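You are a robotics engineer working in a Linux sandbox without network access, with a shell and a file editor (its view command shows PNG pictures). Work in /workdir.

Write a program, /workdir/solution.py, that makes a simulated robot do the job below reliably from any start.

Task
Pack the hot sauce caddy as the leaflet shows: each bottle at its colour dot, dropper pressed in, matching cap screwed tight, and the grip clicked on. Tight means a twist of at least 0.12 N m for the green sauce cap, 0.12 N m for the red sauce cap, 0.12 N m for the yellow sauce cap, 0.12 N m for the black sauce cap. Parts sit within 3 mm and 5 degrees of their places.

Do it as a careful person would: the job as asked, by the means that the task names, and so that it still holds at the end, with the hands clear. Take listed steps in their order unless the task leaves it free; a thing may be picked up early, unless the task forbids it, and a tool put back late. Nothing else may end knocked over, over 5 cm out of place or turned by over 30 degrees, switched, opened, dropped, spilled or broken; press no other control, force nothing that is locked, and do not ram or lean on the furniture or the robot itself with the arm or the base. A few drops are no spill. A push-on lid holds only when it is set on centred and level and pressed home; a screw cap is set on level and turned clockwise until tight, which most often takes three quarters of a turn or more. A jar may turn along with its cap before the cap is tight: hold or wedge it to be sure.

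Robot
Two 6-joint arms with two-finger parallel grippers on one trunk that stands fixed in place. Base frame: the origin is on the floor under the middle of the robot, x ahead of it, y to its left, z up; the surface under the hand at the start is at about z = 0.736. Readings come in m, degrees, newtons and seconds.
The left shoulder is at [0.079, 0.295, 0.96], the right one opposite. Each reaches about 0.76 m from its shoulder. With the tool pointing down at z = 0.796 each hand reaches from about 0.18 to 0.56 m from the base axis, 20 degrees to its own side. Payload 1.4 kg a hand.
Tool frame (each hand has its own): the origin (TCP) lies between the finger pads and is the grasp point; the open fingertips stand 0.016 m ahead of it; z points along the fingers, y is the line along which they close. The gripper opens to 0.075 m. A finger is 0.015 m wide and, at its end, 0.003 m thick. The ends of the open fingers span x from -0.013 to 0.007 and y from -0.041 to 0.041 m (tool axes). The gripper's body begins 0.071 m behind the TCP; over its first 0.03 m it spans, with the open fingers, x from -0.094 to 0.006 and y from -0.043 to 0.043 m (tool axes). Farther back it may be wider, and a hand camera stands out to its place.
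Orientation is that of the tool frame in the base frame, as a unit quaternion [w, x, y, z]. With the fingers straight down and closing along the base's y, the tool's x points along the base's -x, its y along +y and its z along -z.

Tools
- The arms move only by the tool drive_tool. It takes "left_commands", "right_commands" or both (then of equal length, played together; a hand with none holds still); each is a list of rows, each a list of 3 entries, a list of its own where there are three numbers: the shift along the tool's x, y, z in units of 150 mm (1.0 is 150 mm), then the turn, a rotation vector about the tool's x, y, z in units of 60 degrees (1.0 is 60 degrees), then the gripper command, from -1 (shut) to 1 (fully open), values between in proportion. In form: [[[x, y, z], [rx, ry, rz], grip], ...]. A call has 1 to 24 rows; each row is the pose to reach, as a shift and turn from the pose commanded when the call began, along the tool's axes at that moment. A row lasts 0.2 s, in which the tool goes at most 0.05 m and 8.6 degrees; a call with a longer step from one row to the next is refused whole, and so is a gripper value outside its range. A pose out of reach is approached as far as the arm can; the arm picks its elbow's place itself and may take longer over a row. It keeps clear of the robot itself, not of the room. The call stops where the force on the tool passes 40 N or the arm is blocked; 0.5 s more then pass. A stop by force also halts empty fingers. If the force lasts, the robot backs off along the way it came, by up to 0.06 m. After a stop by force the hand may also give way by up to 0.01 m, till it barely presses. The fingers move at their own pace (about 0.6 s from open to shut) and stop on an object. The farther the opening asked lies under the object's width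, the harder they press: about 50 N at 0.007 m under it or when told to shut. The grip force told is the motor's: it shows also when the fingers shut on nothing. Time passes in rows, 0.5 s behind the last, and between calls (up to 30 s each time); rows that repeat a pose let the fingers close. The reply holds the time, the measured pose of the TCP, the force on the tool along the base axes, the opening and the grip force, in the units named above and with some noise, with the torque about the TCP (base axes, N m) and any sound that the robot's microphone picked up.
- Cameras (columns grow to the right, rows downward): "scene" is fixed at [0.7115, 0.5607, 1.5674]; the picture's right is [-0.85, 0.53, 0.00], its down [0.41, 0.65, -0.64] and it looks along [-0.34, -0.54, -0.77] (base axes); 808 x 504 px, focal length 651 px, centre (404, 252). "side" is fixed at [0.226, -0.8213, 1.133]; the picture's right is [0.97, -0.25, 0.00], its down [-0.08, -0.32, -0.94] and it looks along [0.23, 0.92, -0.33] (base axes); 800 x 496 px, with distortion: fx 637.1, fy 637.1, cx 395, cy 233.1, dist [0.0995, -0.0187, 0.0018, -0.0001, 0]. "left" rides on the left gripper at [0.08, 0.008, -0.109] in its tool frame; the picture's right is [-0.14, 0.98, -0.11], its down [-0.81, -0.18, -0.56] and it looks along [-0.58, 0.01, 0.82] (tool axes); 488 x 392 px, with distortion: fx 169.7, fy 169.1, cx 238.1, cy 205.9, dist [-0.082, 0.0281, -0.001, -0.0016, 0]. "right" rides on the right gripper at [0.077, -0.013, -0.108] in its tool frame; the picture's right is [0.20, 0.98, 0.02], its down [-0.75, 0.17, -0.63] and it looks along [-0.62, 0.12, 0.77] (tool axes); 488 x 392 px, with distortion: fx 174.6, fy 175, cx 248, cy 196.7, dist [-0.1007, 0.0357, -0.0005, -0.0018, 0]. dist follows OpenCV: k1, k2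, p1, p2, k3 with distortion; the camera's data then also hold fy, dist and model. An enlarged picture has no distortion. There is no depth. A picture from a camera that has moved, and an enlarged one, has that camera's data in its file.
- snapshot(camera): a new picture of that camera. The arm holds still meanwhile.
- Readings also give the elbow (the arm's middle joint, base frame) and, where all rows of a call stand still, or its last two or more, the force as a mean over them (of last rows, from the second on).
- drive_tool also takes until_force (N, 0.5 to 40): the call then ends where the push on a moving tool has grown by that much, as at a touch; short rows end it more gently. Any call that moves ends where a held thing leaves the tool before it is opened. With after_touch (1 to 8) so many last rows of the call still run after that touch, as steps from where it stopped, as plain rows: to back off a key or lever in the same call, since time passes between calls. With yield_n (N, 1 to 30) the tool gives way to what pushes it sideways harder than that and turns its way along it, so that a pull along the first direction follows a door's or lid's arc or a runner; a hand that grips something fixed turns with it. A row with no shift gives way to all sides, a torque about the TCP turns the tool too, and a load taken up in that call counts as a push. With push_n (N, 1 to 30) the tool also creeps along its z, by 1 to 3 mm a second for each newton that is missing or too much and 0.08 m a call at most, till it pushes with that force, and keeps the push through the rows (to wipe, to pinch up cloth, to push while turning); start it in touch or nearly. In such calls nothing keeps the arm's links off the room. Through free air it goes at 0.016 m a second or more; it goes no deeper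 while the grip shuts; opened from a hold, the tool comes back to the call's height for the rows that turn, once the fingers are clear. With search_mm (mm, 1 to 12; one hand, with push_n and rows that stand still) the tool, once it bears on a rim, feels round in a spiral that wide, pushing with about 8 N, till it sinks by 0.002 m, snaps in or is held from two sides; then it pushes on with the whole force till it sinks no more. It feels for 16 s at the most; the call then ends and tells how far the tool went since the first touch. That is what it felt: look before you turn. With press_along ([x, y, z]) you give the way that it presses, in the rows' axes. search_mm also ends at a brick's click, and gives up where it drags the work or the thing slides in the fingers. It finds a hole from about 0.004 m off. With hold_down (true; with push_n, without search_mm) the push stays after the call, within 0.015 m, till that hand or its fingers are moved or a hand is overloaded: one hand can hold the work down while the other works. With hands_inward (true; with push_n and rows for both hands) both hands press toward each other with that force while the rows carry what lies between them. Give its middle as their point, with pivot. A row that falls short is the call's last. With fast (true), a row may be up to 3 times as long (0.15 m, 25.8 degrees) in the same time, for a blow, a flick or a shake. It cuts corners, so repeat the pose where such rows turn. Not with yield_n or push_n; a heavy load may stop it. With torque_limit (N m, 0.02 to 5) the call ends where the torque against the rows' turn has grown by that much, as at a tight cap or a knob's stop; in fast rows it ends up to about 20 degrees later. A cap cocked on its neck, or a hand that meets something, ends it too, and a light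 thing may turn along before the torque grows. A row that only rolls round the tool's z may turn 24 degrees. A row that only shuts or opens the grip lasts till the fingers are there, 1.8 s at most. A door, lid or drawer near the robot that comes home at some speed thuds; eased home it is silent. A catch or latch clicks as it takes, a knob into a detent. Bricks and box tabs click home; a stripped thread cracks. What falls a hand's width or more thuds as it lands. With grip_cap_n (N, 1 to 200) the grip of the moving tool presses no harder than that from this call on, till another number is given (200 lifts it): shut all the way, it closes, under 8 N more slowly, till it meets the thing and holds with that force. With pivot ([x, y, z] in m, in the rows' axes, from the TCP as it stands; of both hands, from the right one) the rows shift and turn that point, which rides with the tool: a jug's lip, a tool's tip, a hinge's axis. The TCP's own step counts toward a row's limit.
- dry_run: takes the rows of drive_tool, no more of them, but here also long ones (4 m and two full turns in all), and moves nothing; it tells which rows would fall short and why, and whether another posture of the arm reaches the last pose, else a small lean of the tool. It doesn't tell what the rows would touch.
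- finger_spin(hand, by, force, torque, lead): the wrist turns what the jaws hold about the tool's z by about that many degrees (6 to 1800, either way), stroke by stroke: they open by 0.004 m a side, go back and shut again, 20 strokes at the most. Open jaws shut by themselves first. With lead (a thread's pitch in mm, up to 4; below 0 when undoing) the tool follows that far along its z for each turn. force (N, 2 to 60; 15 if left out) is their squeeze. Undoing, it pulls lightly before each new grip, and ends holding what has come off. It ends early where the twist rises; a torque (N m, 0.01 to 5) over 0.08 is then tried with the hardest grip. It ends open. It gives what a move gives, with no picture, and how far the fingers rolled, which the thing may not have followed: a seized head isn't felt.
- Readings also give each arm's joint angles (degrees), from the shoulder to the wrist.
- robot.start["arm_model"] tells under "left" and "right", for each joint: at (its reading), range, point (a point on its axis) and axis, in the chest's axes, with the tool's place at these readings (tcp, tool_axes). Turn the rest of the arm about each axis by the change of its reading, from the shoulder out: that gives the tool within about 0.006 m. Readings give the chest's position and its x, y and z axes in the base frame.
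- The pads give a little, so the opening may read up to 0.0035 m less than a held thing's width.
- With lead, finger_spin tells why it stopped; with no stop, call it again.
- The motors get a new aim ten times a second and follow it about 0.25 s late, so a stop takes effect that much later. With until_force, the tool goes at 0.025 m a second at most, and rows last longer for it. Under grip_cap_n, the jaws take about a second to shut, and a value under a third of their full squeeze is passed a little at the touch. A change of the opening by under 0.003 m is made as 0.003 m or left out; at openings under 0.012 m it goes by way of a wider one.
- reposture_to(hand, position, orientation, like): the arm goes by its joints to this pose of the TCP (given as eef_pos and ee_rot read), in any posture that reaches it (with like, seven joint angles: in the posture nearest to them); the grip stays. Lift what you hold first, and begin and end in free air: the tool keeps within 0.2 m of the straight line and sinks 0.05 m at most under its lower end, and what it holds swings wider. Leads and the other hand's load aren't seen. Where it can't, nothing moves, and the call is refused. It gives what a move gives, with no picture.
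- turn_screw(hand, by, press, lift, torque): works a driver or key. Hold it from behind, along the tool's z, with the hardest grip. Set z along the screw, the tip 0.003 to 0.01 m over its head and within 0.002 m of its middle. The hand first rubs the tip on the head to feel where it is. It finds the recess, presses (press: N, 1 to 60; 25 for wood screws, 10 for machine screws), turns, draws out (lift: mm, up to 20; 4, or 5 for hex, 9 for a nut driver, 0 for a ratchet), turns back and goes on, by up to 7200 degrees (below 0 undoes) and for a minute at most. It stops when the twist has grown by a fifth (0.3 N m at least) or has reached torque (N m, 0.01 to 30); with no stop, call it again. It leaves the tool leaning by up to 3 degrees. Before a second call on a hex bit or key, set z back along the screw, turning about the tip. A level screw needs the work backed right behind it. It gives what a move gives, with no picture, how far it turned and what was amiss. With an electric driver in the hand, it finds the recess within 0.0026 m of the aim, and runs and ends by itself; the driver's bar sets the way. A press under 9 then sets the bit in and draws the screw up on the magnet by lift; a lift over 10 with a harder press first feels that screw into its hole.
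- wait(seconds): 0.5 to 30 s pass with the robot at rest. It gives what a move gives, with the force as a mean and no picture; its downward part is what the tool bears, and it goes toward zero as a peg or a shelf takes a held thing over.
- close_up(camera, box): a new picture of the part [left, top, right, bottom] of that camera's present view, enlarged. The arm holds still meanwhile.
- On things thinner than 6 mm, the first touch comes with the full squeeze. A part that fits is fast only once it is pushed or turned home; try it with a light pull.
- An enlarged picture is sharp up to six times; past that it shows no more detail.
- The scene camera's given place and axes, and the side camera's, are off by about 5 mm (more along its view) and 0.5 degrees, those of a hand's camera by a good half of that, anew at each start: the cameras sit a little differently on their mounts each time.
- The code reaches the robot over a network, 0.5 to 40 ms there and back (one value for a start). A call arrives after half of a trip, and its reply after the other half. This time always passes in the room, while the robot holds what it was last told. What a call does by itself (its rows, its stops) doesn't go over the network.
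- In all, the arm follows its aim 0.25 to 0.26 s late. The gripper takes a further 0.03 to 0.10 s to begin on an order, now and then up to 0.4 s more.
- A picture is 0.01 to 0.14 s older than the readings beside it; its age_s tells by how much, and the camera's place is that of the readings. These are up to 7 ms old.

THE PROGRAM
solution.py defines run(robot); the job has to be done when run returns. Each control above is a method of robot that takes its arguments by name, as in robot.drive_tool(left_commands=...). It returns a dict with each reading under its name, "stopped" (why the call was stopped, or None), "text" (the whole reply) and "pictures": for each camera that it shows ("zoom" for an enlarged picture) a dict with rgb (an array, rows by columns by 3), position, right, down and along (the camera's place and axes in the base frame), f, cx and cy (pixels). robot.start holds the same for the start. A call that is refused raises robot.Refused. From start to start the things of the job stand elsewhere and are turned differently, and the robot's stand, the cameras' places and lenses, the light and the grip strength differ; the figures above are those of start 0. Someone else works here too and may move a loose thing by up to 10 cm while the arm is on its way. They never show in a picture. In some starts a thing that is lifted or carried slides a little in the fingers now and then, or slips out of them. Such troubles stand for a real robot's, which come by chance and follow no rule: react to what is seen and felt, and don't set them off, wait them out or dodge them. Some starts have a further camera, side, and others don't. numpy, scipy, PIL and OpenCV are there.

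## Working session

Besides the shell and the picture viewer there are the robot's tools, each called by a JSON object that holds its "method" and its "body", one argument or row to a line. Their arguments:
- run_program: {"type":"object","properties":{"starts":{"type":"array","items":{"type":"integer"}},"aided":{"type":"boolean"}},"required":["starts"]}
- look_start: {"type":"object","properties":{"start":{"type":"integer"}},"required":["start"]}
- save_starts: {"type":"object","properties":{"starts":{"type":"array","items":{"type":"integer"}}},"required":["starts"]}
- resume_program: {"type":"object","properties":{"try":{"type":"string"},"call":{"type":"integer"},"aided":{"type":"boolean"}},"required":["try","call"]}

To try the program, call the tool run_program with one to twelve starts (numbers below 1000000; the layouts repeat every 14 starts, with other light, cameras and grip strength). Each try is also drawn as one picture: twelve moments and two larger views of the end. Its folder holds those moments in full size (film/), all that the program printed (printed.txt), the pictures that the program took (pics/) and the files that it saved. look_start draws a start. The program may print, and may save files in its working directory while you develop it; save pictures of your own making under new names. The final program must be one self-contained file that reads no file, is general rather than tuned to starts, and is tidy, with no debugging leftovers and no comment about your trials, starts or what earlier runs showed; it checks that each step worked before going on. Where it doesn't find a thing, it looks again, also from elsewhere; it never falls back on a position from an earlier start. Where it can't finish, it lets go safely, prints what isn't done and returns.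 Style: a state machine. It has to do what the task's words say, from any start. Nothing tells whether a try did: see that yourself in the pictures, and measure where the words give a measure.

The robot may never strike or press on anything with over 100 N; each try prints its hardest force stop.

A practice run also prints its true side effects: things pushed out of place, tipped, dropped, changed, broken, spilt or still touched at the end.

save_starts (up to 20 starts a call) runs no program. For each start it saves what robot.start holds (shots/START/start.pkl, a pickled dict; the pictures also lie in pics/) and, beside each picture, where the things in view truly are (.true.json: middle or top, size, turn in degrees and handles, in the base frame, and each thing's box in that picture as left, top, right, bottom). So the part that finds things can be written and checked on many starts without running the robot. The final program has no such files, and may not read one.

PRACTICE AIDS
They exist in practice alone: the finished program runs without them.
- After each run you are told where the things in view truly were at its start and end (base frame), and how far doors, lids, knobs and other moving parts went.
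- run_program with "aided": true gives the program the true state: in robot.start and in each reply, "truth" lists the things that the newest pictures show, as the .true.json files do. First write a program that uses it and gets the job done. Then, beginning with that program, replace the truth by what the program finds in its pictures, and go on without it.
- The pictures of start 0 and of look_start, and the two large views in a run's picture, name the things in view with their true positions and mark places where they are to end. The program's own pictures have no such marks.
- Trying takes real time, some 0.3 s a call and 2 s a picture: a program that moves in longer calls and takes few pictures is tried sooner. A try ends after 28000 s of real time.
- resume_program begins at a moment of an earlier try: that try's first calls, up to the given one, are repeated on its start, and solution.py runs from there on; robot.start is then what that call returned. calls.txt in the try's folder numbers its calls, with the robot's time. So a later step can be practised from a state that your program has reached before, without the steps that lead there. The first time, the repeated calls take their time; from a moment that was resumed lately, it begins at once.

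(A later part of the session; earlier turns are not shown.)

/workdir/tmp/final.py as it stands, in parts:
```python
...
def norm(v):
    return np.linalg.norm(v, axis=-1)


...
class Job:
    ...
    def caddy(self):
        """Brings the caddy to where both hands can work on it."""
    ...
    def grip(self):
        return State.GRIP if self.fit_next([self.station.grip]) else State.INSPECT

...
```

{"method": "run_program", "body": {
  "starts": [100,101,102,103,104,105],
  "aided": false
}}

```text
start 100: the program ran to its end; ended at 1927 s after 2168 calls; force stops 0; side effects: none; picture: runs/052_start100/film.png
truly, at the start (base frame, m): sauce caddy middle [0.496, -0.066, 0.773], turned 147.0 degrees; low divider middle [0.451, -0.268, 0.778], turned 75.0 degrees; tall divider middle [0.515, -0.285, 0.84], turned 75.0 degrees; green sauce bottle middle [0.438, 0.241, 0.823], turned -80.0 degrees; red sauce bottle middle [0.42, 0.134, 0.823], turned 87.0 degrees; yellow sauce bottle middle [0.518, 0.117, 0.823], turned -79.0 degrees; black sauce bottle middle [0.563, 0.201, 0.823], turned 11.0 degrees; caddy grip middle [0.397, -0.223, 0.768], turned -176.0 degrees; dropper insert middle [0.437, -0.397, 0.755], turned -42.0 degrees; green sauce cap middle [0.325, 0.192, 0.772], turned 156.0 degrees; dropper insert middle [0.37, -0.394, 0.755], turned 101.0 degrees; red sauce cap middle [0.366, 0.313, 0.772], turned 152.0 degrees; dropper insert middle [0.544, -0.273, 0.765], turned -88.0 degrees; yellow sauce cap middle [0.381, 0.169, 0.772], turned -10.0 degrees; dropper insert middle [0.334, -0.308, 0.765], turned 90.0 degrees; black sauce cap middle [0.353, 0.261, 0.772], turned 42.0 degrees
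truly, at the end (base frame, m): sauce caddy middle [0.39, -0.012, 0.773], turned -180.0 degrees; low divider middle [0.389, -0.012, 0.775], turned 90.0 degrees; tall divider middle [0.389, -0.013, 0.837], turned 0.0 degrees; green sauce bottle middle [0.418, 0.015, 0.819], turned -11.0 degrees; red sauce bottle middle [0.359, 0.014, 0.819], turned 34.0 degrees; yellow sauce bottle middle [0.418, -0.037, 0.819], turned -54.0 degrees; black sauce bottle middle [0.361, -0.04, 0.819], turned -100.0 degrees; caddy grip middle [0.389, -0.013, 0.92], turned 180.0 degrees; dropper insert middle [0.359, 0.014, 0.887], turned 92.0 degrees; green sauce cap middle [0.418, 0.015, 0.885], turned -114.0 degrees; dropper insert middle [0.418, 0.015, 0.887], turned 168.0 degrees; red sauce cap middle [0.359, 0.014, 0.885], turned 136.0 degrees; dropper insert middle [0.361, -0.04, 0.887], turned -77.0 degrees; yellow sauce cap middle [0.418, -0.037, 0.885], turned 47.0 degrees; dropper insert middle [0.418, -0.037, 0.887], turned 134.0 degrees; black sauce cap middle [0.361, -0.04, 0.885], turned -27.0 degrees
CAPS: the green cap isn't where it was
The caddy is packed.

start 101: the program ran to its end; ended at 2209 s after 2329 calls; force stops 0; side effects: none; picture: runs/052_start101/film.png
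truly, at the start (base frame, m): sauce caddy middle [0.524, 0.031, 0.76], turned -26.0 degrees; low divider middle [0.524, -0.172, 0.766], turned 81.0 degrees; tall divider middle [0.569, -0.164, 0.828], turned 83.0 degrees; green sauce bottle middle [0.513, 0.286, 0.81], turned 59.0 degrees; red sauce bottle middle [0.624, 0.279, 0.81], turned 135.0 degrees; yellow sauce bottle middle [0.584, 0.231, 0.81], turned 77.0 degrees; black sauce bottle middle [0.488, 0.204, 0.81], turned -177.0 degrees; caddy grip middle [0.452, -0.077, 0.755], turned 142.0 degrees; dropper insert middle [0.442, -0.254, 0.752], turned 44.0 degrees; green sauce cap middle [0.398, 0.306, 0.758], turned 20.0 degrees; dropper insert middle [0.364, -0.094, 0.742], turned 77.0 degrees; red sauce cap middle [0.483, 0.474, 0.748], turned 124.0 degrees; dropper insert middle [0.535, -0.289, 0.742], turned -43.0 degrees; yellow sauce cap middle [0.42, 0.226, 0.758], turned 83.0 degrees; dropper insert middle [0.633, -0.229, 0.742], turned 44.0 degrees; black sauce cap middle [0.413, 0.268, 0.758], turned -89.0 degrees
truly, at the end (base frame, m): sauce caddy middle [0.398, 0.051, 0.76], turned 0.0 degrees; low divider middle [0.398, 0.051, 0.763], turned 90.0 degrees; tall divider middle [0.398, 0.051, 0.825], turned 180.0 degrees; green sauce bottle middle [0.369, 0.024, 0.807], turned -99.0 degrees; red sauce bottle middle [0.427, 0.025, 0.807], turned -174.0 degrees; yellow sauce bottle middle [0.369, 0.077, 0.807], turned 8.0 degrees; black sauce bottle middle [0.428, 0.077, 0.807], turned -45.0 degrees; caddy grip middle [0.398, 0.051, 0.91], turned -180.0 degrees; dropper insert middle [0.427, 0.025, 0.876], turned 81.0 degrees; green sauce cap middle [0.369, 0.024, 0.874], turned -29.0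 degrees; dropper insert middle [0.369, 0.024, 0.876], turned 28.0 degrees; red sauce cap middle [0.427, 0.025, 0.874], turned 11.0 degrees; dropper insert middle [0.428, 0.077, 0.876], turned -65.0 degrees; yellow sauce cap middle [0.369, 0.077, 0.874], turned -8.0 degrees; dropper insert middle [0.369, 0.077, 0.876], turned 71.0 degrees; black sauce cap middle [0.428, 0.077, 0.874], turned -128.0 degrees
The caddy is packed.

start 102: the program ran to its end; ended at 2347 s after 2693 calls; force stops 0; side effects: none; picture: runs/052_start102/film.png
truly, at the start (base frame, m): sauce caddy middle [0.509, -0.038, 0.769], turned -178.0 degrees; low divider middle [0.481, -0.27, 0.775], turned 89.0 degrees; tall divider middle [0.556, -0.272, 0.845], turned 89.0 degrees; green sauce bottle middle [0.463, 0.162, 0.823], turned 142.0 degrees; red sauce bottle middle [0.532, 0.239, 0.823], turned -12.0 degrees; yellow sauce bottle middle [0.553, 0.172, 0.823], turned 111.0 degrees; black sauce bottle middle [0.41, 0.23, 0.823], turned 75.0 degrees; caddy grip middle [0.417, -0.257, 0.763], turned 114.0 degrees; dropper insert middle [0.522, -0.279, 0.759], turned 6.0 degrees; green sauce cap middle [0.351, 0.104, 0.765], turned -83.0 degrees; dropper insert middle [0.323, -0.268, 0.759], turned 117.0 degrees; red sauce cap middle [0.298, 0.329, 0.755], turned 18.0 degrees; dropper insert middle [0.379, -0.339, 0.759], turned 161.0 degrees; yellow sauce cap middle [0.295, 0.093, 0.755], turned 39.0 degrees; dropper insert middle [0.431, -0.161, 0.759], turned 145.0 degrees; black sauce cap middle [0.339, 0.18, 0.765], turned 150.0 degrees
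truly, at the end (base frame, m): sauce caddy middle [0.389, -0.051, 0.769], turned -180.0 degrees; low divider middle [0.388, -0.051, 0.772], turned 90.0 degrees; tall divider middle [0.388, -0.051, 0.841], turned -180.0 degrees; green sauce bottle middle [0.422, -0.023, 0.821], turned 58.0 degrees; red sauce bottle middle [0.356, -0.021, 0.821], turned -82.0 degrees; yellow sauce bottle middle [0.423, -0.08, 0.821], turned 114.0 degrees; black sauce bottle middle [0.357, -0.08, 0.821], turned -22.0 degrees; caddy grip middle [0.388, -0.051, 0.936], turned -180.0 degrees; dropper insert middle [0.357, -0.08, 0.898], turned -23.0 degrees; green sauce cap middle [0.422, -0.023, 0.896], turned -14.0 degrees; dropper insert middle [0.422, -0.023, 0.898], turned -139.0 degrees; red sauce cap middle [0.356, -0.021, 0.895], turned -37.0 degrees; dropper insert middle [0.356, -0.021, 0.898], turned -166.0 degrees; yellow sauce cap middle [0.423, -0.08, 0.895], turned 39.0 degrees; dropper insert middle [0.423, -0.08, 0.898], turned 157.0 degrees; black sauce cap middle [0.357, -0.08, 0.895], turned 129.0 degrees
DROPPERS: the dropper isn't where it was
The caddy is packed.

start 103: the program ran to its end; ended at 1843 s after 1982 calls; force stops 0; side effects: none; picture: runs/052_start103/film.png
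truly, at the start (base frame, m): sauce caddy middle [0.528, 0.037, 0.775], turned -79.0 degrees; low divider middle [0.516, -0.196, 0.78], turned 98.0 degrees; tall divider middle [0.567, -0.187, 0.849], turned 105.0 degrees; green sauce bottle middle [0.658, 0.291, 0.829], turned -67.0 degrees; red sauce bottle middle [0.581, 0.171, 0.829], turned 149.0 degrees; yellow sauce bottle middle [0.67, 0.166, 0.829], turned -131.0 degrees; black sauce bottle middle [0.528, 0.265, 0.829], turned 100.0 degrees; caddy grip middle [0.45, -0.224, 0.769], turned -115.0 degrees; dropper insert middle [0.561, -0.096, 0.765], turned 110.0 degrees; green sauce cap middle [0.358, 0.242, 0.76], turned -93.0 degrees; dropper insert middle [0.49, -0.34, 0.755], turned -64.0 degrees; red sauce cap middle [0.444, 0.432, 0.762], turned 7.0 degrees; dropper insert middle [0.487, -0.277, 0.765], turned -160.0 degrees; yellow sauce cap middle [0.455, 0.217, 0.772], turned -51.0 degrees; dropper insert middle [0.356, -0.258, 0.765], turned -99.0 degrees; black sauce cap middle [0.398, 0.281, 0.772], turned -123.0 degrees
truly, at the end (base frame, m): sauce caddy middle [0.39, 0.002, 0.775], turned -1.0 degrees; low divider middle [0.389, 0.002, 0.777], turned -91.0 degrees; tall divider middle [0.389, 0.002, 0.846], turned 180.0 degrees; green sauce bottle middle [0.356, -0.025, 0.826], turned -43.0 degrees; red sauce bottle middle [0.421, -0.028, 0.826], turned 98.0 degrees; yellow sauce bottle middle [0.357, 0.031, 0.826], turned 162.0 degrees; black sauce bottle middle [0.421, 0.031, 0.826], turned 168.0 degrees; caddy grip middle [0.389, 0.002, 0.939], turned 180.0 degrees; dropper insert middle [0.357, 0.031, 0.902], turned 114.0 degrees; green sauce cap middle [0.356, -0.025, 0.899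], turned -114.0 degrees; dropper insert middle [0.356, -0.025, 0.902], turned -93.0 degrees; red sauce cap middle [0.421, -0.028, 0.899], turned 34.0 degrees; dropper insert middle [0.421, 0.031, 0.902], turned -122.0 degrees; yellow sauce cap middle [0.357, 0.031, 0.899], turned 8.0 degrees; dropper insert middle [0.421, -0.028, 0.902], turned -91.0 degrees; black sauce cap middle [0.421, 0.031, 0.899], turned 42.0 degrees
The caddy is packed.

start 104: the program ran to its end; ended at 1954 s after 2173 calls; force stops 0; side effects: none; picture: runs/052_start104/film.png
truly, at the start (base frame, m): sauce caddy middle [0.584, 0.091, 0.762], turned 101.0 degrees; low divider middle [0.541, -0.19, 0.767], turned 82.0 degrees; tall divider middle [0.628, -0.196, 0.829], turned 80.0 degrees; green sauce bottle middle [0.582, 0.273, 0.812], turned -27.0 degrees; red sauce bottle middle [0.433, 0.301, 0.812], turned 50.0 degrees; yellow sauce bottle middle [0.543, 0.209, 0.812], turned -117.0 degrees; black sauce bottle middle [0.539, 0.327, 0.812], turned -50.0 degrees; caddy grip middle [0.471, -0.155, 0.757], turned 97.0 degrees; dropper insert middle [0.561, -0.281, 0.754], turned -30.0 degrees; green sauce cap middle [0.346, 0.244, 0.761], turned -27.0 degrees; dropper insert middle [0.505, -0.305, 0.744], turned -103.0 degrees; red sauce cap middle [0.346, 0.406, 0.75], turned 47.0 degrees; dropper insert middle [0.409, -0.173, 0.754], turned -115.0 degrees; yellow sauce cap middle [0.37, 0.155, 0.761], turned -82.0 degrees; dropper insert middle [0.478, -0.236, 0.754], turned 75.0 degrees; black sauce cap middle [0.356, 0.206, 0.761], turned -115.0 degrees
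truly, at the end (base frame, m): sauce caddy middle [0.399, 0.025, 0.762], turned 0.0 degrees; low divider middle [0.399, 0.025, 0.764], turned 90.0 degrees; tall divider middle [0.399, 0.025, 0.826], turned -180.0 degrees; green sauce bottle middle [0.37, -0.001, 0.808], turned 104.0 degrees; red sauce bottle middle [0.428, 0.0, 0.808], turned -20.0 degrees; yellow sauce bottle middle [0.369, 0.052, 0.808], turned 178.0 degrees; black sauce bottle middle [0.427, 0.052, 0.808], turned -16.0 degrees; caddy grip middle [0.399, 0.025, 0.909], turned 0.0 degrees; dropper insert middle [0.37, -0.001, 0.876], turned 38.0 degrees; green sauce cap middle [0.37, -0.001, 0.874], turned 31.0 degrees; dropper insert middle [0.427, 0.052, 0.876], turned -58.0 degrees; red sauce cap middle [0.428, 0.0, 0.874], turned 53.0 degrees; dropper insert middle [0.428, 0.0, 0.876], turned -90.0 degrees; yellow sauce cap middle [0.369, 0.052, 0.874], turned -43.0 degrees; dropper insert middle [0.369, 0.052, 0.876], turned 98.0 degrees; black sauce cap middle [0.427, 0.052, 0.874], turned -3.0 degrees
The caddy is packed.

start 105: the program ran to its end; ended at 2356 s after 2488 calls; force stops 0; side effects: none; picture: runs/052_start105/film.png
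truly, at the start (base frame, m): sauce caddy middle [0.487, -0.014, 0.777], turned 140.0 degrees; low divider middle [0.504, -0.229, 0.783], turned 94.0 degrees; tall divider middle [0.575, -0.224, 0.849], turned 94.0 degrees; green sauce bottle middle [0.446, 0.288, 0.829], turned 132.0 degrees; red sauce bottle middle [0.469, 0.149, 0.829], turned 14.0 degrees; yellow sauce bottle middle [0.684, 0.357, 0.769], turned -83.0 degrees; black sauce bottle middle [0.587, 0.204, 0.829], turned 88.0 degrees; caddy grip middle [0.428, -0.177, 0.772], turned 42.0 degrees; dropper insert middle [0.368, -0.163, 0.771], turned -134.0 degrees; green sauce cap middle [0.382, 0.127, 0.774], turned -92.0 degrees; dropper insert middle [0.445, -0.331, 0.768], turned -32.0 degrees; red sauce cap middle [0.402, 0.415, 0.765], turned 40.0 degrees; dropper insert middle [0.543, -0.325, 0.768], turned 31.0 degrees; yellow sauce cap middle [0.353, 0.196, 0.774], turned 7.0 degrees; dropper insert middle [0.362, -0.239, 0.768], turned -174.0 degrees; black sauce cap middle [0.328, 0.233, 0.774], turned -90.0 degrees
truly, at the end (base frame, m): sauce caddy middle [0.388, -0.004, 0.777], turned -180.0 degrees; low divider middle [0.388, -0.004, 0.78], turned 90.0 degrees; tall divider middle [0.388, -0.004, 0.846], turned -180.0 degrees; green sauce bottle middle [0.42, 0.023, 0.826], turned -147.0 degrees; red sauce bottle middle [0.358, 0.023, 0.826], turned -24.0 degrees; yellow sauce bottle middle [0.421, -0.032, 0.826], turned -165.0 degrees; black sauce bottle middle [0.356, -0.032, 0.826], turned 128.0 degrees; caddy grip middle [0.388, -0.004, 0.935], turned 0.0 degrees; dropper insert middle [0.42, 0.023, 0.899], turned -121.0 degrees; green sauce cap middle [0.42, 0.023, 0.897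], turned 146.0 degrees; dropper insert middle [0.358, 0.023, 0.899], turned 9.0 degrees; red sauce cap middle [0.358, 0.023, 0.897], turned -171.0 degrees; dropper insert middle [0.356, -0.032, 0.899], turned 42.0 degrees; yellow sauce cap middle [0.421, -0.032, 0.897], turned -166.0 degrees; dropper insert middle [0.421, -0.032, 0.899], turned 122.0 degrees; black sauce cap middle [0.356, -0.032, 0.897], turned 91.0 degrees
BOTTLES: the left arm was stopped: stopped in row 5 (left hand): the held thing left the tool; the commanded pose is now the measured one
The caddy is packed.
```

```bash
cd /workdir && md5sum solution.py tmp/final_052.py && ls runs/052_start100 && ls runs/052_start100/film | head -30 && cat runs/052_start10*/printed.txt
```

```text
a6b090590636a443844fdf1832d5e8bc  solution.py
a6b090590636a443844fdf1832d5e8bc  tmp/final_052.py
calls.txt
film
film.png
pics
printed.txt
solution.py
00_0s.png
01_47s.png
02_98s.png
03_180s.png
04_292s.png
05_453s.png
06_657s.png
07_810s.png
08_998s.png
09_1295s.png
10_1591s.png
11_1927s.png
CAPS: the green cap isn't where it was
The caddy is packed.
The caddy is packed.
DROPPERS: the dropper isn't where it was
The caddy is packed.
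The caddy is packed.
The caddy is packed.
BOTTLES: the left arm was stopped: stopped in row 5 (left hand): the held thing left the tool; the commanded pose is now the measured one
The caddy is packed.
```

View /workdir/runs/052_start102/film.png

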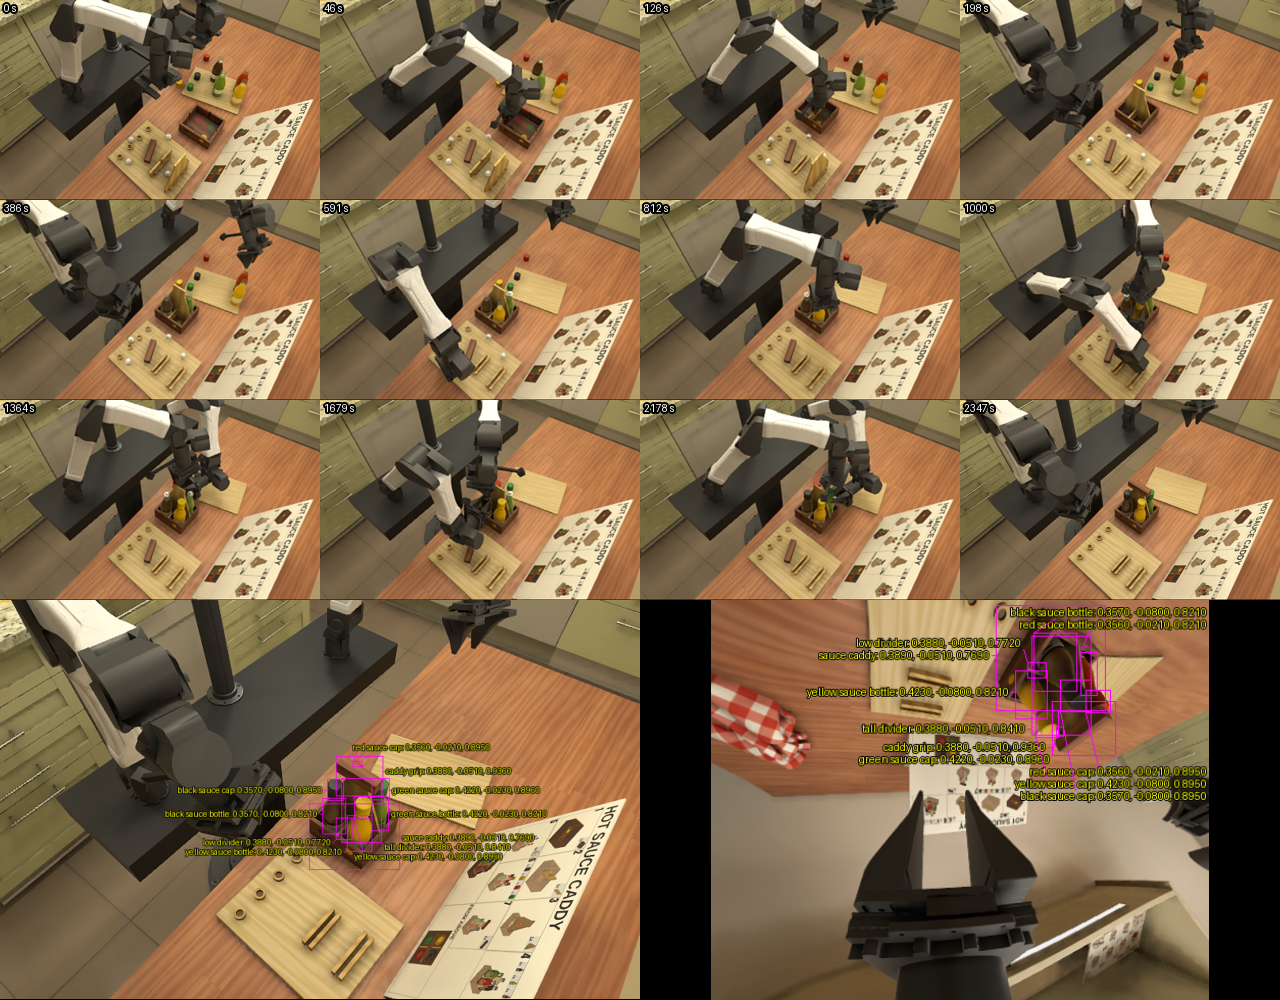

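{"method": "run_program", "body": {
  "starts": [106,107,108,109,110,111],
  "aided": false
}}

```text
start 106: the program ran to its end; ended at 1973 s after 2274 calls; force stops 0; side effects: none; picture: runs/053_start106/film.png
truly, at the start (base frame, m): sauce caddy middle [0.518, -0.097, 0.768], turned 137.0 degrees; low divider middle [0.478, -0.325, 0.773], turned 84.0 degrees; tall divider middle [0.547, -0.332, 0.838], turned 84.0 degrees; green sauce bottle middle [0.462, 0.16, 0.82], turned 176.0 degrees; red sauce bottle middle [0.603, 0.084, 0.82], turned 89.0 degrees; yellow sauce bottle middle [0.466, 0.083, 0.82], turned 121.0 degrees; black sauce bottle middle [0.587, 0.14, 0.82], turned 122.0 degrees; caddy grip middle [0.418, -0.359, 0.762], turned -78.0 degrees; dropper insert middle [0.349, -0.448, 0.749], turned 12.0 degrees; green sauce cap middle [0.37, 0.091, 0.766], turned -169.0 degrees; dropper insert middle [0.303, -0.269, 0.749], turned 74.0 degrees; red sauce cap middle [0.384, 0.259, 0.766], turned 160.0 degrees; dropper insert middle [0.289, -0.327, 0.749], turned 105.0 degrees; yellow sauce cap middle [0.39, 0.141, 0.766], turned -147.0 degrees; dropper insert middle [0.384, -0.274, 0.759], turned 134.0 degrees; black sauce cap middle [0.338, 0.168, 0.766], turned -64.0 degrees
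truly, at the end (base frame, m): sauce caddy middle [0.387, -0.036, 0.768], turned -180.0 degrees; low divider middle [0.387, -0.036, 0.77], turned -90.0 degrees; tall divider middle [0.387, -0.036, 0.835], turned -180.0 degrees; green sauce bottle middle [0.417, -0.008, 0.816], turned 96.0 degrees; red sauce bottle middle [0.357, -0.008, 0.816], turned 35.0 degrees; yellow sauce bottle middle [0.418, -0.063, 0.816], turned -161.0 degrees; black sauce bottle middle [0.357, -0.062, 0.816], turned 172.0 degrees; caddy grip middle [0.387, -0.036, 0.923], turned 0.0 degrees; dropper insert middle [0.418, -0.063, 0.888], turned 11.0 degrees; green sauce cap middle [0.417, -0.008, 0.885], turned -33.0 degrees; dropper insert middle [0.417, -0.008, 0.888], turned -144.0 degrees; red sauce cap middle [0.357, -0.008, 0.885], turned -124.0 degrees; dropper insert middle [0.357, -0.008, 0.888], turned -167.0 degrees; yellow sauce cap middle [0.418, -0.063, 0.885], turned -42.0 degrees; dropper insert middle [0.357, -0.062, 0.888], turned 116.0 degrees; black sauce cap middle [0.357, -0.062, 0.885], turned 12.0 degrees
CADDY: the caddy isn't where it was
The caddy is packed.

start 107: the program ran to its end; ended at 2254 s after 2352 calls; force stops 0; side effects: none; picture: runs/053_start107/film.png
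truly, at the start (base frame, m): sauce caddy middle [0.535, 0.013, 0.768], turned -17.0 degrees; low divider middle [0.503, -0.206, 0.773], turned 73.0 degrees; tall divider middle [0.574, -0.228, 0.842], turned 73.0 degrees; green sauce bottle middle [0.505, 0.201, 0.822], turned -142.0 degrees; red sauce bottle middle [0.583, 0.171, 0.822], turned -83.0 degrees; yellow sauce bottle middle [0.478, 0.303, 0.822], turned 110.0 degrees; black sauce bottle middle [0.582, 0.288, 0.822], turned 107.0 degrees; caddy grip middle [0.409, -0.189, 0.762], turned 47.0 degrees; dropper insert middle [0.4, -0.129, 0.758], turned -67.0 degrees; green sauce cap middle [0.407, 0.236, 0.765], turned -98.0 degrees; dropper insert middle [0.618, -0.203, 0.758], turned -54.0 degrees; red sauce cap middle [0.402, 0.411, 0.754], turned 162.0 degrees; dropper insert middle [0.451, -0.288, 0.758], turned 136.0 degrees; yellow sauce cap middle [0.372, 0.192, 0.765], turned 94.0 degrees; dropper insert middle [0.365, -0.258, 0.758], turned 92.0 degrees; black sauce cap middle [0.393, 0.308, 0.765], turned -153.0 degrees
truly, at the end (base frame, m): sauce caddy middle [0.391, 0.055, 0.768], turned 0.0 degrees; low divider middle [0.391, 0.055, 0.77], turned 90.0 degrees; tall divider middle [0.39, 0.056, 0.839], turned 0.0 degrees; green sauce bottle middle [0.358, 0.026, 0.819], turned 131.0 degrees; red sauce bottle middle [0.424, 0.027, 0.819], turned -87.0 degrees; yellow sauce bottle middle [0.358, 0.084, 0.819], turned 28.0 degrees; black sauce bottle middle [0.422, 0.084, 0.819], turned 0.0 degrees; caddy grip middle [0.39, 0.056, 0.932], turned 0.0 degrees; dropper insert middle [0.358, 0.026, 0.895], turned -8.0 degrees; green sauce cap middle [0.358, 0.026, 0.892], turned -111.0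 degrees; dropper insert middle [0.422, 0.084, 0.895], turned 18.0 degrees; red sauce cap middle [0.424, 0.027, 0.892], turned 147.0 degrees; dropper insert middle [0.358, 0.084, 0.895], turned 150.0 degrees; yellow sauce cap middle [0.358, 0.084, 0.892], turned 124.0 degrees; dropper insert middle [0.424, 0.027, 0.895], turned 154.0 degrees; black sauce cap middle [0.422, 0.084, 0.892], turned -34.0 degrees
BOTTLES: the left arm was stopped: stopped in row 5 (left hand): the held thing left the tool; the commanded pose is now the measured one
The caddy is packed.

start 108: the program ran to its end; ended at 2370 s after 2483 calls; force stops 0; side effects: none; picture: runs/053_start108/film.png
truly, at the start (base frame, m): sauce caddy middle [0.512, 0.14, 0.774], turned 168.0 degrees; low divider middle [0.564, -0.069, 0.78], turned 110.0 degrees; tall divider middle [0.63, -0.045, 0.844], turned 110.0 degrees; green sauce bottle middle [0.568, 0.345, 0.826], turned 142.0 degrees; red sauce bottle middle [0.567, 0.424, 0.826], turned 114.0 degrees; yellow sauce bottle middle [0.456, 0.439, 0.826], turned -75.0 degrees; black sauce bottle middle [0.472, 0.321, 0.826], turned -104.0 degrees; caddy grip middle [0.481, -0.112, 0.769], turned -57.0 degrees; dropper insert middle [0.435, -0.059, 0.766], turned -170.0 degrees; green sauce cap middle [0.341, 0.333, 0.772], turned 126.0 degrees; dropper insert middle [0.532, -0.082, 0.765], turned 69.0 degrees; red sauce cap middle [0.36, 0.553, 0.762], turned 36.0 degrees; dropper insert middle [0.387, -0.023, 0.765], turned -25.0 degrees; yellow sauce cap middle [0.362, 0.297, 0.772], turned 19.0 degrees; dropper insert middle [0.67, -0.069, 0.765], turned 113.0 degrees; black sauce cap middle [0.393, 0.407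, 0.772], turned 157.0 degrees
truly, at the end (base frame, m): sauce caddy middle [0.388, 0.092, 0.774], turned -180.0 degrees; low divider middle [0.388, 0.092, 0.777], turned 90.0 degrees; tall divider middle [0.388, 0.092, 0.841], turned -180.0 degrees; green sauce bottle middle [0.417, 0.119, 0.822], turned 26.0 degrees; red sauce bottle middle [0.357, 0.119, 0.822], turned 25.0 degrees; yellow sauce bottle middle [0.42, 0.064, 0.822], turned -155.0 degrees; black sauce bottle middle [0.357, 0.065, 0.822], turned 158.0 degrees; caddy grip middle [0.388, 0.092, 0.929], turned 0.0 degrees; dropper insert middle [0.357, 0.065, 0.894], turned 10.0 degrees; green sauce cap middle [0.417, 0.119, 0.892], turned -64.0 degrees; dropper insert middle [0.357, 0.119, 0.894], turned -124.0 degrees; red sauce cap middle [0.357, 0.119, 0.892], turned 156.0 degrees; dropper insert middle [0.417, 0.119, 0.894], turned -16.0 degrees; yellow sauce cap middle [0.42, 0.064, 0.892], turned -153.0 degrees; dropper insert middle [0.42, 0.064, 0.894], turned 144.0 degrees; black sauce cap middle [0.357, 0.065, 0.892], turned -69.0 degrees
The caddy is packed.

start 109: the program ran to its end; ended at 2063 s after 2117 calls; force stops 0; side effects: none; picture: runs/053_start109/film.png
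truly, at the start (base frame, m): sauce caddy middle [0.452, 0.043, 0.771], turned -5.0 degrees; low divider middle [0.486, -0.156, 0.776], turned 101.0 degrees; tall divider middle [0.534, -0.161, 0.841], turned 109.0 degrees; green sauce bottle middle [0.497, 0.26, 0.822], turned -138.0 degrees; red sauce bottle middle [0.442, 0.228, 0.822], turned 7.0 degrees; yellow sauce bottle middle [0.509, 0.339, 0.822], turned -63.0 degrees; black sauce bottle middle [0.434, 0.295, 0.822], turned -7.0 degrees; caddy grip middle [0.413, -0.134, 0.766], turned -19.0 degrees; dropper insert middle [0.45, -0.249, 0.762], turned 20.0 degrees; green sauce cap middle [0.39, 0.243, 0.769], turned -74.0 degrees; dropper insert middle [0.597, -0.189, 0.762], turned -102.0 degrees; red sauce cap middle [0.391, 0.4, 0.759], turned 129.0 degrees; dropper insert middle [0.32, -0.209, 0.754], turned -29.0 degrees; yellow sauce cap middle [0.312, 0.3, 0.769], turned 114.0 degrees; dropper insert middle [0.513, -0.313, 0.752], turned 151.0 degrees; black sauce cap middle [0.306, 0.201, 0.769], turned -81.0 degrees
truly, at the end (base frame, m): sauce caddy middle [0.389, 0.025, 0.771], turned 0.0 degrees; low divider middle [0.389, 0.025, 0.773], turned 90.0 degrees; tall divider middle [0.389, 0.025, 0.838], turned 180.0 degrees; green sauce bottle middle [0.358, -0.001, 0.819], turned 126.0 degrees; red sauce bottle middle [0.421, -0.003, 0.819], turned -10.0 degrees; yellow sauce bottle middle [0.359, 0.052, 0.819], turned -146.0 degrees; black sauce bottle middle [0.42, 0.053, 0.819], turned 32.0 degrees; caddy grip middle [0.389, 0.025, 0.925], turned 0.0 degrees; dropper insert middle [0.358, -0.001, 0.89], turned 3.0 degrees; green sauce cap middle [0.358, -0.001, 0.888], turned 107.0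 degrees; dropper insert middle [0.359, 0.052, 0.89], turned -84.0 degrees; red sauce cap middle [0.421, -0.003, 0.888], turned -118.0 degrees; dropper insert middle [0.42, 0.053, 0.89], turned -87.0 degrees; yellow sauce cap middle [0.359, 0.052, 0.888], turned -3.0 degrees; dropper insert middle [0.421, -0.003, 0.89], turned -174.0 degrees; black sauce cap middle [0.42, 0.053, 0.888], turned -105.0 degrees
The caddy is packed.

start 110: the program ran to its end; ended at 2086 s after 2270 calls; force stops 0; side effects: none; picture: runs/053_start110/film.png
truly, at the start (base frame, m): sauce caddy middle [0.424, -0.056, 0.756], turned -91.0 degrees; low divider middle [0.461, -0.317, 0.761], turned 73.0 degrees; tall divider middle [0.538, -0.343, 0.821], turned 75.0 degrees; green sauce bottle middle [0.658, 0.145, 0.748], turned 88.0 degrees; red sauce bottle middle [0.439, 0.137, 0.804], turned 7.0 degrees; yellow sauce bottle middle [0.438, 0.208, 0.804], turned 3.0 degrees; black sauce bottle middle [0.512, 0.195, 0.804], turned 24.0 degrees; caddy grip middle [0.401, -0.29, 0.751], turned 89.0 degrees; dropper insert middle [0.372, -0.358, 0.748], turned 99.0 degrees; green sauce cap middle [0.347, 0.205, 0.754], turned -158.0 degrees; dropper insert middle [0.495, -0.412, 0.748], turned -5.0 degrees; red sauce cap middle [0.436, 0.316, 0.744], turned 53.0 degrees; dropper insert middle [0.543, -0.248, 0.748], turned -24.0 degrees; yellow sauce cap middle [0.318, 0.071, 0.754], turned -148.0 degrees; dropper insert middle [0.331, -0.415, 0.739], turned -90.0 degrees; black sauce cap middle [0.351, 0.146, 0.754], turned 10.0 degrees
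truly, at the end (base frame, m): sauce caddy middle [0.392, -0.026, 0.756], turned 0.0 degrees; low divider middle [0.391, -0.026, 0.758], turned 90.0 degrees; tall divider middle [0.392, -0.026, 0.818], turned 0.0 degrees; green sauce bottle middle [0.364, -0.05, 0.801], turned -53.0 degrees; red sauce bottle middle [0.419, -0.051, 0.801], turned 72.0 degrees; yellow sauce bottle middle [0.364, 0.001, 0.801], turned -65.0 degrees; black sauce bottle middle [0.42, 0.001, 0.801], turned -73.0 degrees; caddy grip middle [0.392, -0.026, 0.9], turned 0.0 degrees; dropper insert middle [0.42, 0.001, 0.867], turned 148.0 degrees; green sauce cap middle [0.364, -0.05, 0.865], turned -142.0 degrees; dropper insert middle [0.419, -0.051, 0.867], turned 36.0 degrees; red sauce cap middle [0.419, -0.051, 0.865], turned 82.0 degrees; dropper insert middle [0.364, 0.001, 0.867], turned -5.0 degrees; yellow sauce cap middle [0.364, 0.001, 0.865], turned -32.0 degrees; dropper insert middle [0.364, -0.05, 0.867], turned -84.0 degrees; black sauce cap middle [0.42, 0.001, 0.865], turned 97.0 degrees
The caddy is packed.

start 111: the program ran to its end; ended at 1756 s after 1900 calls; force stops 0; side effects: none; picture: runs/053_start111/film.png
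truly, at the start (base frame, m): sauce caddy middle [0.535, 0.033, 0.769], turned 113.0 degrees; low divider middle [0.494, -0.229, 0.775], turned 70.0 degrees; tall divider middle [0.558, -0.252, 0.837], turned 70.0 degrees; green sauce bottle middle [0.595, 0.328, 0.82], turned 117.0 degrees; red sauce bottle middle [0.607, 0.263, 0.82], turned -64.0 degrees; yellow sauce bottle middle [0.478, 0.288, 0.82], turned -119.0 degrees; black sauce bottle middle [0.538, 0.194, 0.82], turned 159.0 degrees; caddy grip middle [0.433, -0.187, 0.764], turned 54.0 degrees; dropper insert middle [0.424, -0.287, 0.761], turned 137.0 degrees; green sauce cap middle [0.425, 0.259, 0.767], turned -170.0 degrees; dropper insert middle [0.308, -0.319, 0.751], turned 35.0 degrees; red sauce cap middle [0.42, 0.446, 0.757], turned 170.0 degrees; dropper insert middle [0.355, -0.164, 0.761], turned 178.0 degrees; yellow sauce cap middle [0.336, 0.172, 0.757], turned -128.0 degrees; dropper insert middle [0.574, -0.304, 0.761], turned 158.0 degrees; black sauce cap middle [0.331, 0.265, 0.756], turned -76.0 degrees
truly, at the end (base frame, m): sauce caddy middle [0.389, 0.012, 0.769], turned 0.0 degrees; low divider middle [0.389, 0.012, 0.772], turned 90.0 degrees; tall divider middle [0.389, 0.011, 0.835], turned 0.0 degrees; green sauce bottle middle [0.36, -0.013, 0.816], turned -24.0 degrees; red sauce bottle middle [0.419, -0.015, 0.816], turned 44.0 degrees; yellow sauce bottle middle [0.359, 0.037, 0.816], turned 174.0 degrees; black sauce bottle middle [0.418, 0.038, 0.816], turned 75.0 degrees; caddy grip middle [0.389, 0.011, 0.92], turned 0.0 degrees; dropper insert middle [0.419, -0.015, 0.886], turned 169.0 degrees; green sauce cap middle [0.36, -0.013, 0.883], turned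 -166.0 degrees; dropper insert middle [0.36, -0.013, 0.886], turned 33.0 degrees; red sauce cap middle [0.419, -0.015, 0.883], turned -179.0 degrees; dropper insert middle [0.359, 0.037, 0.886], turned -138.0 degrees; yellow sauce cap middle [0.359, 0.037, 0.883], turned -77.0 degrees; dropper insert middle [0.418, 0.038, 0.886], turned -149.0 degrees; black sauce cap middle [0.418, 0.038, 0.883], turned -7.0 degrees
The caddy is packed.
```

```bash
cd /workdir; grep -n "DOT_X\b.*=\|SCREWED_DOWN.*=\|^DOTS" src/30_kit.py; sed -n '1000,1003p' runs/053_start106/calls.txt | cut -c1-200
cat > tmp/ends.py <<'EOF'
import numpy as np
# start: caddy(x,y,z,yaw), grip(x,y,z), bottles g r y k (x,y), bottle z, dropper z, caps z
E={100:((390,-12,773,180),(389,-13,920),[(418,15),(359,14),(418,-37),(361,-40)],819,887,(885,885,885,885)),
101:((398,51,760,0),(398,51,910),[(369,24),(427,25),(369,77),(428,77)],807,876,(874,)*4),
102:((389,-51,769,180),(388,-51,936),[(422,-23),(356,-21),(423,-80),(357,-80)],821,898,(896,895,895,895)),
103:((390,2,775,-1),(389,2,939),[(356,-25),(421,-28),(357,31),(421,31)],826,902,(899,)*4),
104:((399,25,762,0),(399,25,909),[(370,-1),(428,0),(369,52),(427,52)],808,876,(874,)*4),
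105:((388,-4,777,180),(388,-4,935),[(420,23),(358,23),(421,-32),(356,-32)],826,899,(897,)*4),
106:((387,-36,768,180),(387,-36,923),[(417,-8),(357,-8),(418,-63),(357,-62)],816,888,(885,)*4),
107:((391,55,768,0),(390,56,932),[(358,26),(424,27),(358,84),(422,84)],819,895,(892,)*4),
108:((388,92,774,180),(388,92,929),[(417,119),(357,119),(420,64),(357,65)],822,894,(892,)*4),
109:((389,25,771,0),(389,25,925),[(358,-1),(421,-3),(359,52),(420,53)],819,890,(888,)*4),
110:((392,-26,756,0),(392,-26,900),[(364,-50),(419,-51),(364,1),(420,1)],801,867,(865,)*4),
111:((389,12,769,0),(389,11,920),[(360,-13),(419,-15),(359,37),(418,38)],816,886,(883,)*4)}
for s,(c,g,b,bz,dz,cz) in E.items():
    k=(g[2]-c[2])/155.; a=np.radians(c[3]); R=np.array([[np.cos(a),-np.sin(a)],[np.sin(a),np.cos(a)]])
    off=(np.array(b)-c[:2])@R-np.array([(-1,-1),(1,-1),(-1,1),(1,1)])*(30.5,27.5)*k
    print(s,'size %.2f'%k,'bottles off dot',np.linalg.norm(off,axis=1).round(1),'dropper/size %.1f'%((dz-bz)/k),'cap/size',((np.array(cz)-bz)/k).round(1),'grip off %.1f'%np.hypot(g[0]-c[0],g[1]-c[1]))
EOF
python tmp/ends.py
python - <<'EOF'
import cv2,glob,numpy as np
ims=[]
for d in sorted(glob.glob('/workdir/runs/05[23]_start*')):
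    im=cv2.imread(sorted(glob.glob(d+'/film/*.png'))[-1]); h,w=im.shape[:2]
    im=cv2.resize(im[int(.15*h):int(.9*h),int(.25*w):int(.85*w)],(420,328),interpolation=cv2.INTER_AREA); cv2.putText(im,d.split('_')[-1],(4,18),0,.6,(255,255,255),2); ims.append(im)
cv2.imwrite('/workdir/tmp/a.png',np.vstack([np.hstack(ims[i:i+4]) for i in range(0,12,4)]))
EOF
```

```text
7:FLOOR, RIM, DOT_X, DOT_Y = 7.0, 54.6, 30.5, 27.5
8:MOUTH, SCREWED_DOWN, HEAD_TOP, BOARD_TOP = 138.0, 124.0, 176.0, 10.0
9:DOTS = np.vstack([6 * circle(6) + (DOT_X, DOT_Y, FLOOR + 0.3), 4 * circle(3) @ rot(0, np.pi / 2) + (34, 60.3, 35)]) * MM
1000 695.2 s drive_tool
1001 696.2 s drive_tool
1002 697.1 s drive_tool
1003 698.0 s drive_tool
100 size 0.95 bottles off dot [1.3 2.1 1.4 1.9] dropper/size 71.7 cap/size [69.6 69.6 69.6 69.6] grip off 1.4
101 size 0.97 bottles off dot [0.6 0.8 0.8 0.8] dropper/size 71.3 cap/size [69.2 69.2 69.2 69.2] grip off 0.0
102 size 1.08 bottles off dot [1.6 0.4 1.3 1.1] dropper/size 71.5 cap/size [69.6 68.7 68.7 68.7] grip off 1.0
103 size 1.06 bottles off dot [2.  0.8 1.4 1.8] dropper/size 71.8 cap/size [69. 69. 69. 69.] grip off 1.0
104 size 0.95 bottles off dot [0.1 1.1 1.4 1.3] dropper/size 71.7 cap/size [69.6 69.6 69.6 69.6] grip off 0.0
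105 size 1.02 bottles off dot [1.4 1.5 1.9 0.9] dropper/size 71.6 cap/size [69.7 69.7 69.7 69.7] grip off 0.0
106 size 1.00 bottles off dot [0.7 0.7 0.7 1.6] dropper/size 72.0 cap/size [69. 69. 69. 69.] grip off 0.0
107 size 1.06 bottles off dot [0.7 1.3 0.7 1.3] dropper/size 71.8 cap/size [69. 69. 69. 69.] grip off 1.4
108 size 1.00 bottles off dot [1.6 0.7 1.6 0.7] dropper/size 72.0 cap/size [70. 70. 70. 70.] grip off 0.0
109 size 0.99 bottles off dot [1.5 1.8 0.4 1. ] dropper/size 71.5 cap/size [69.4 69.4 69.4 69.4] grip off 0.0
110 size 0.93 bottles off dot [1.6 1.4 1.5 1.5] dropper/size 71.0 cap/size [68.9 68.9 68.9 68.9] grip off 0.0
111 size 0.97 bottles off dot [1.9 0.4 1.8 1.1] dropper/size 71.9 cap/size [68.8 68.8 68.8 68.8] grip off 1.0
```

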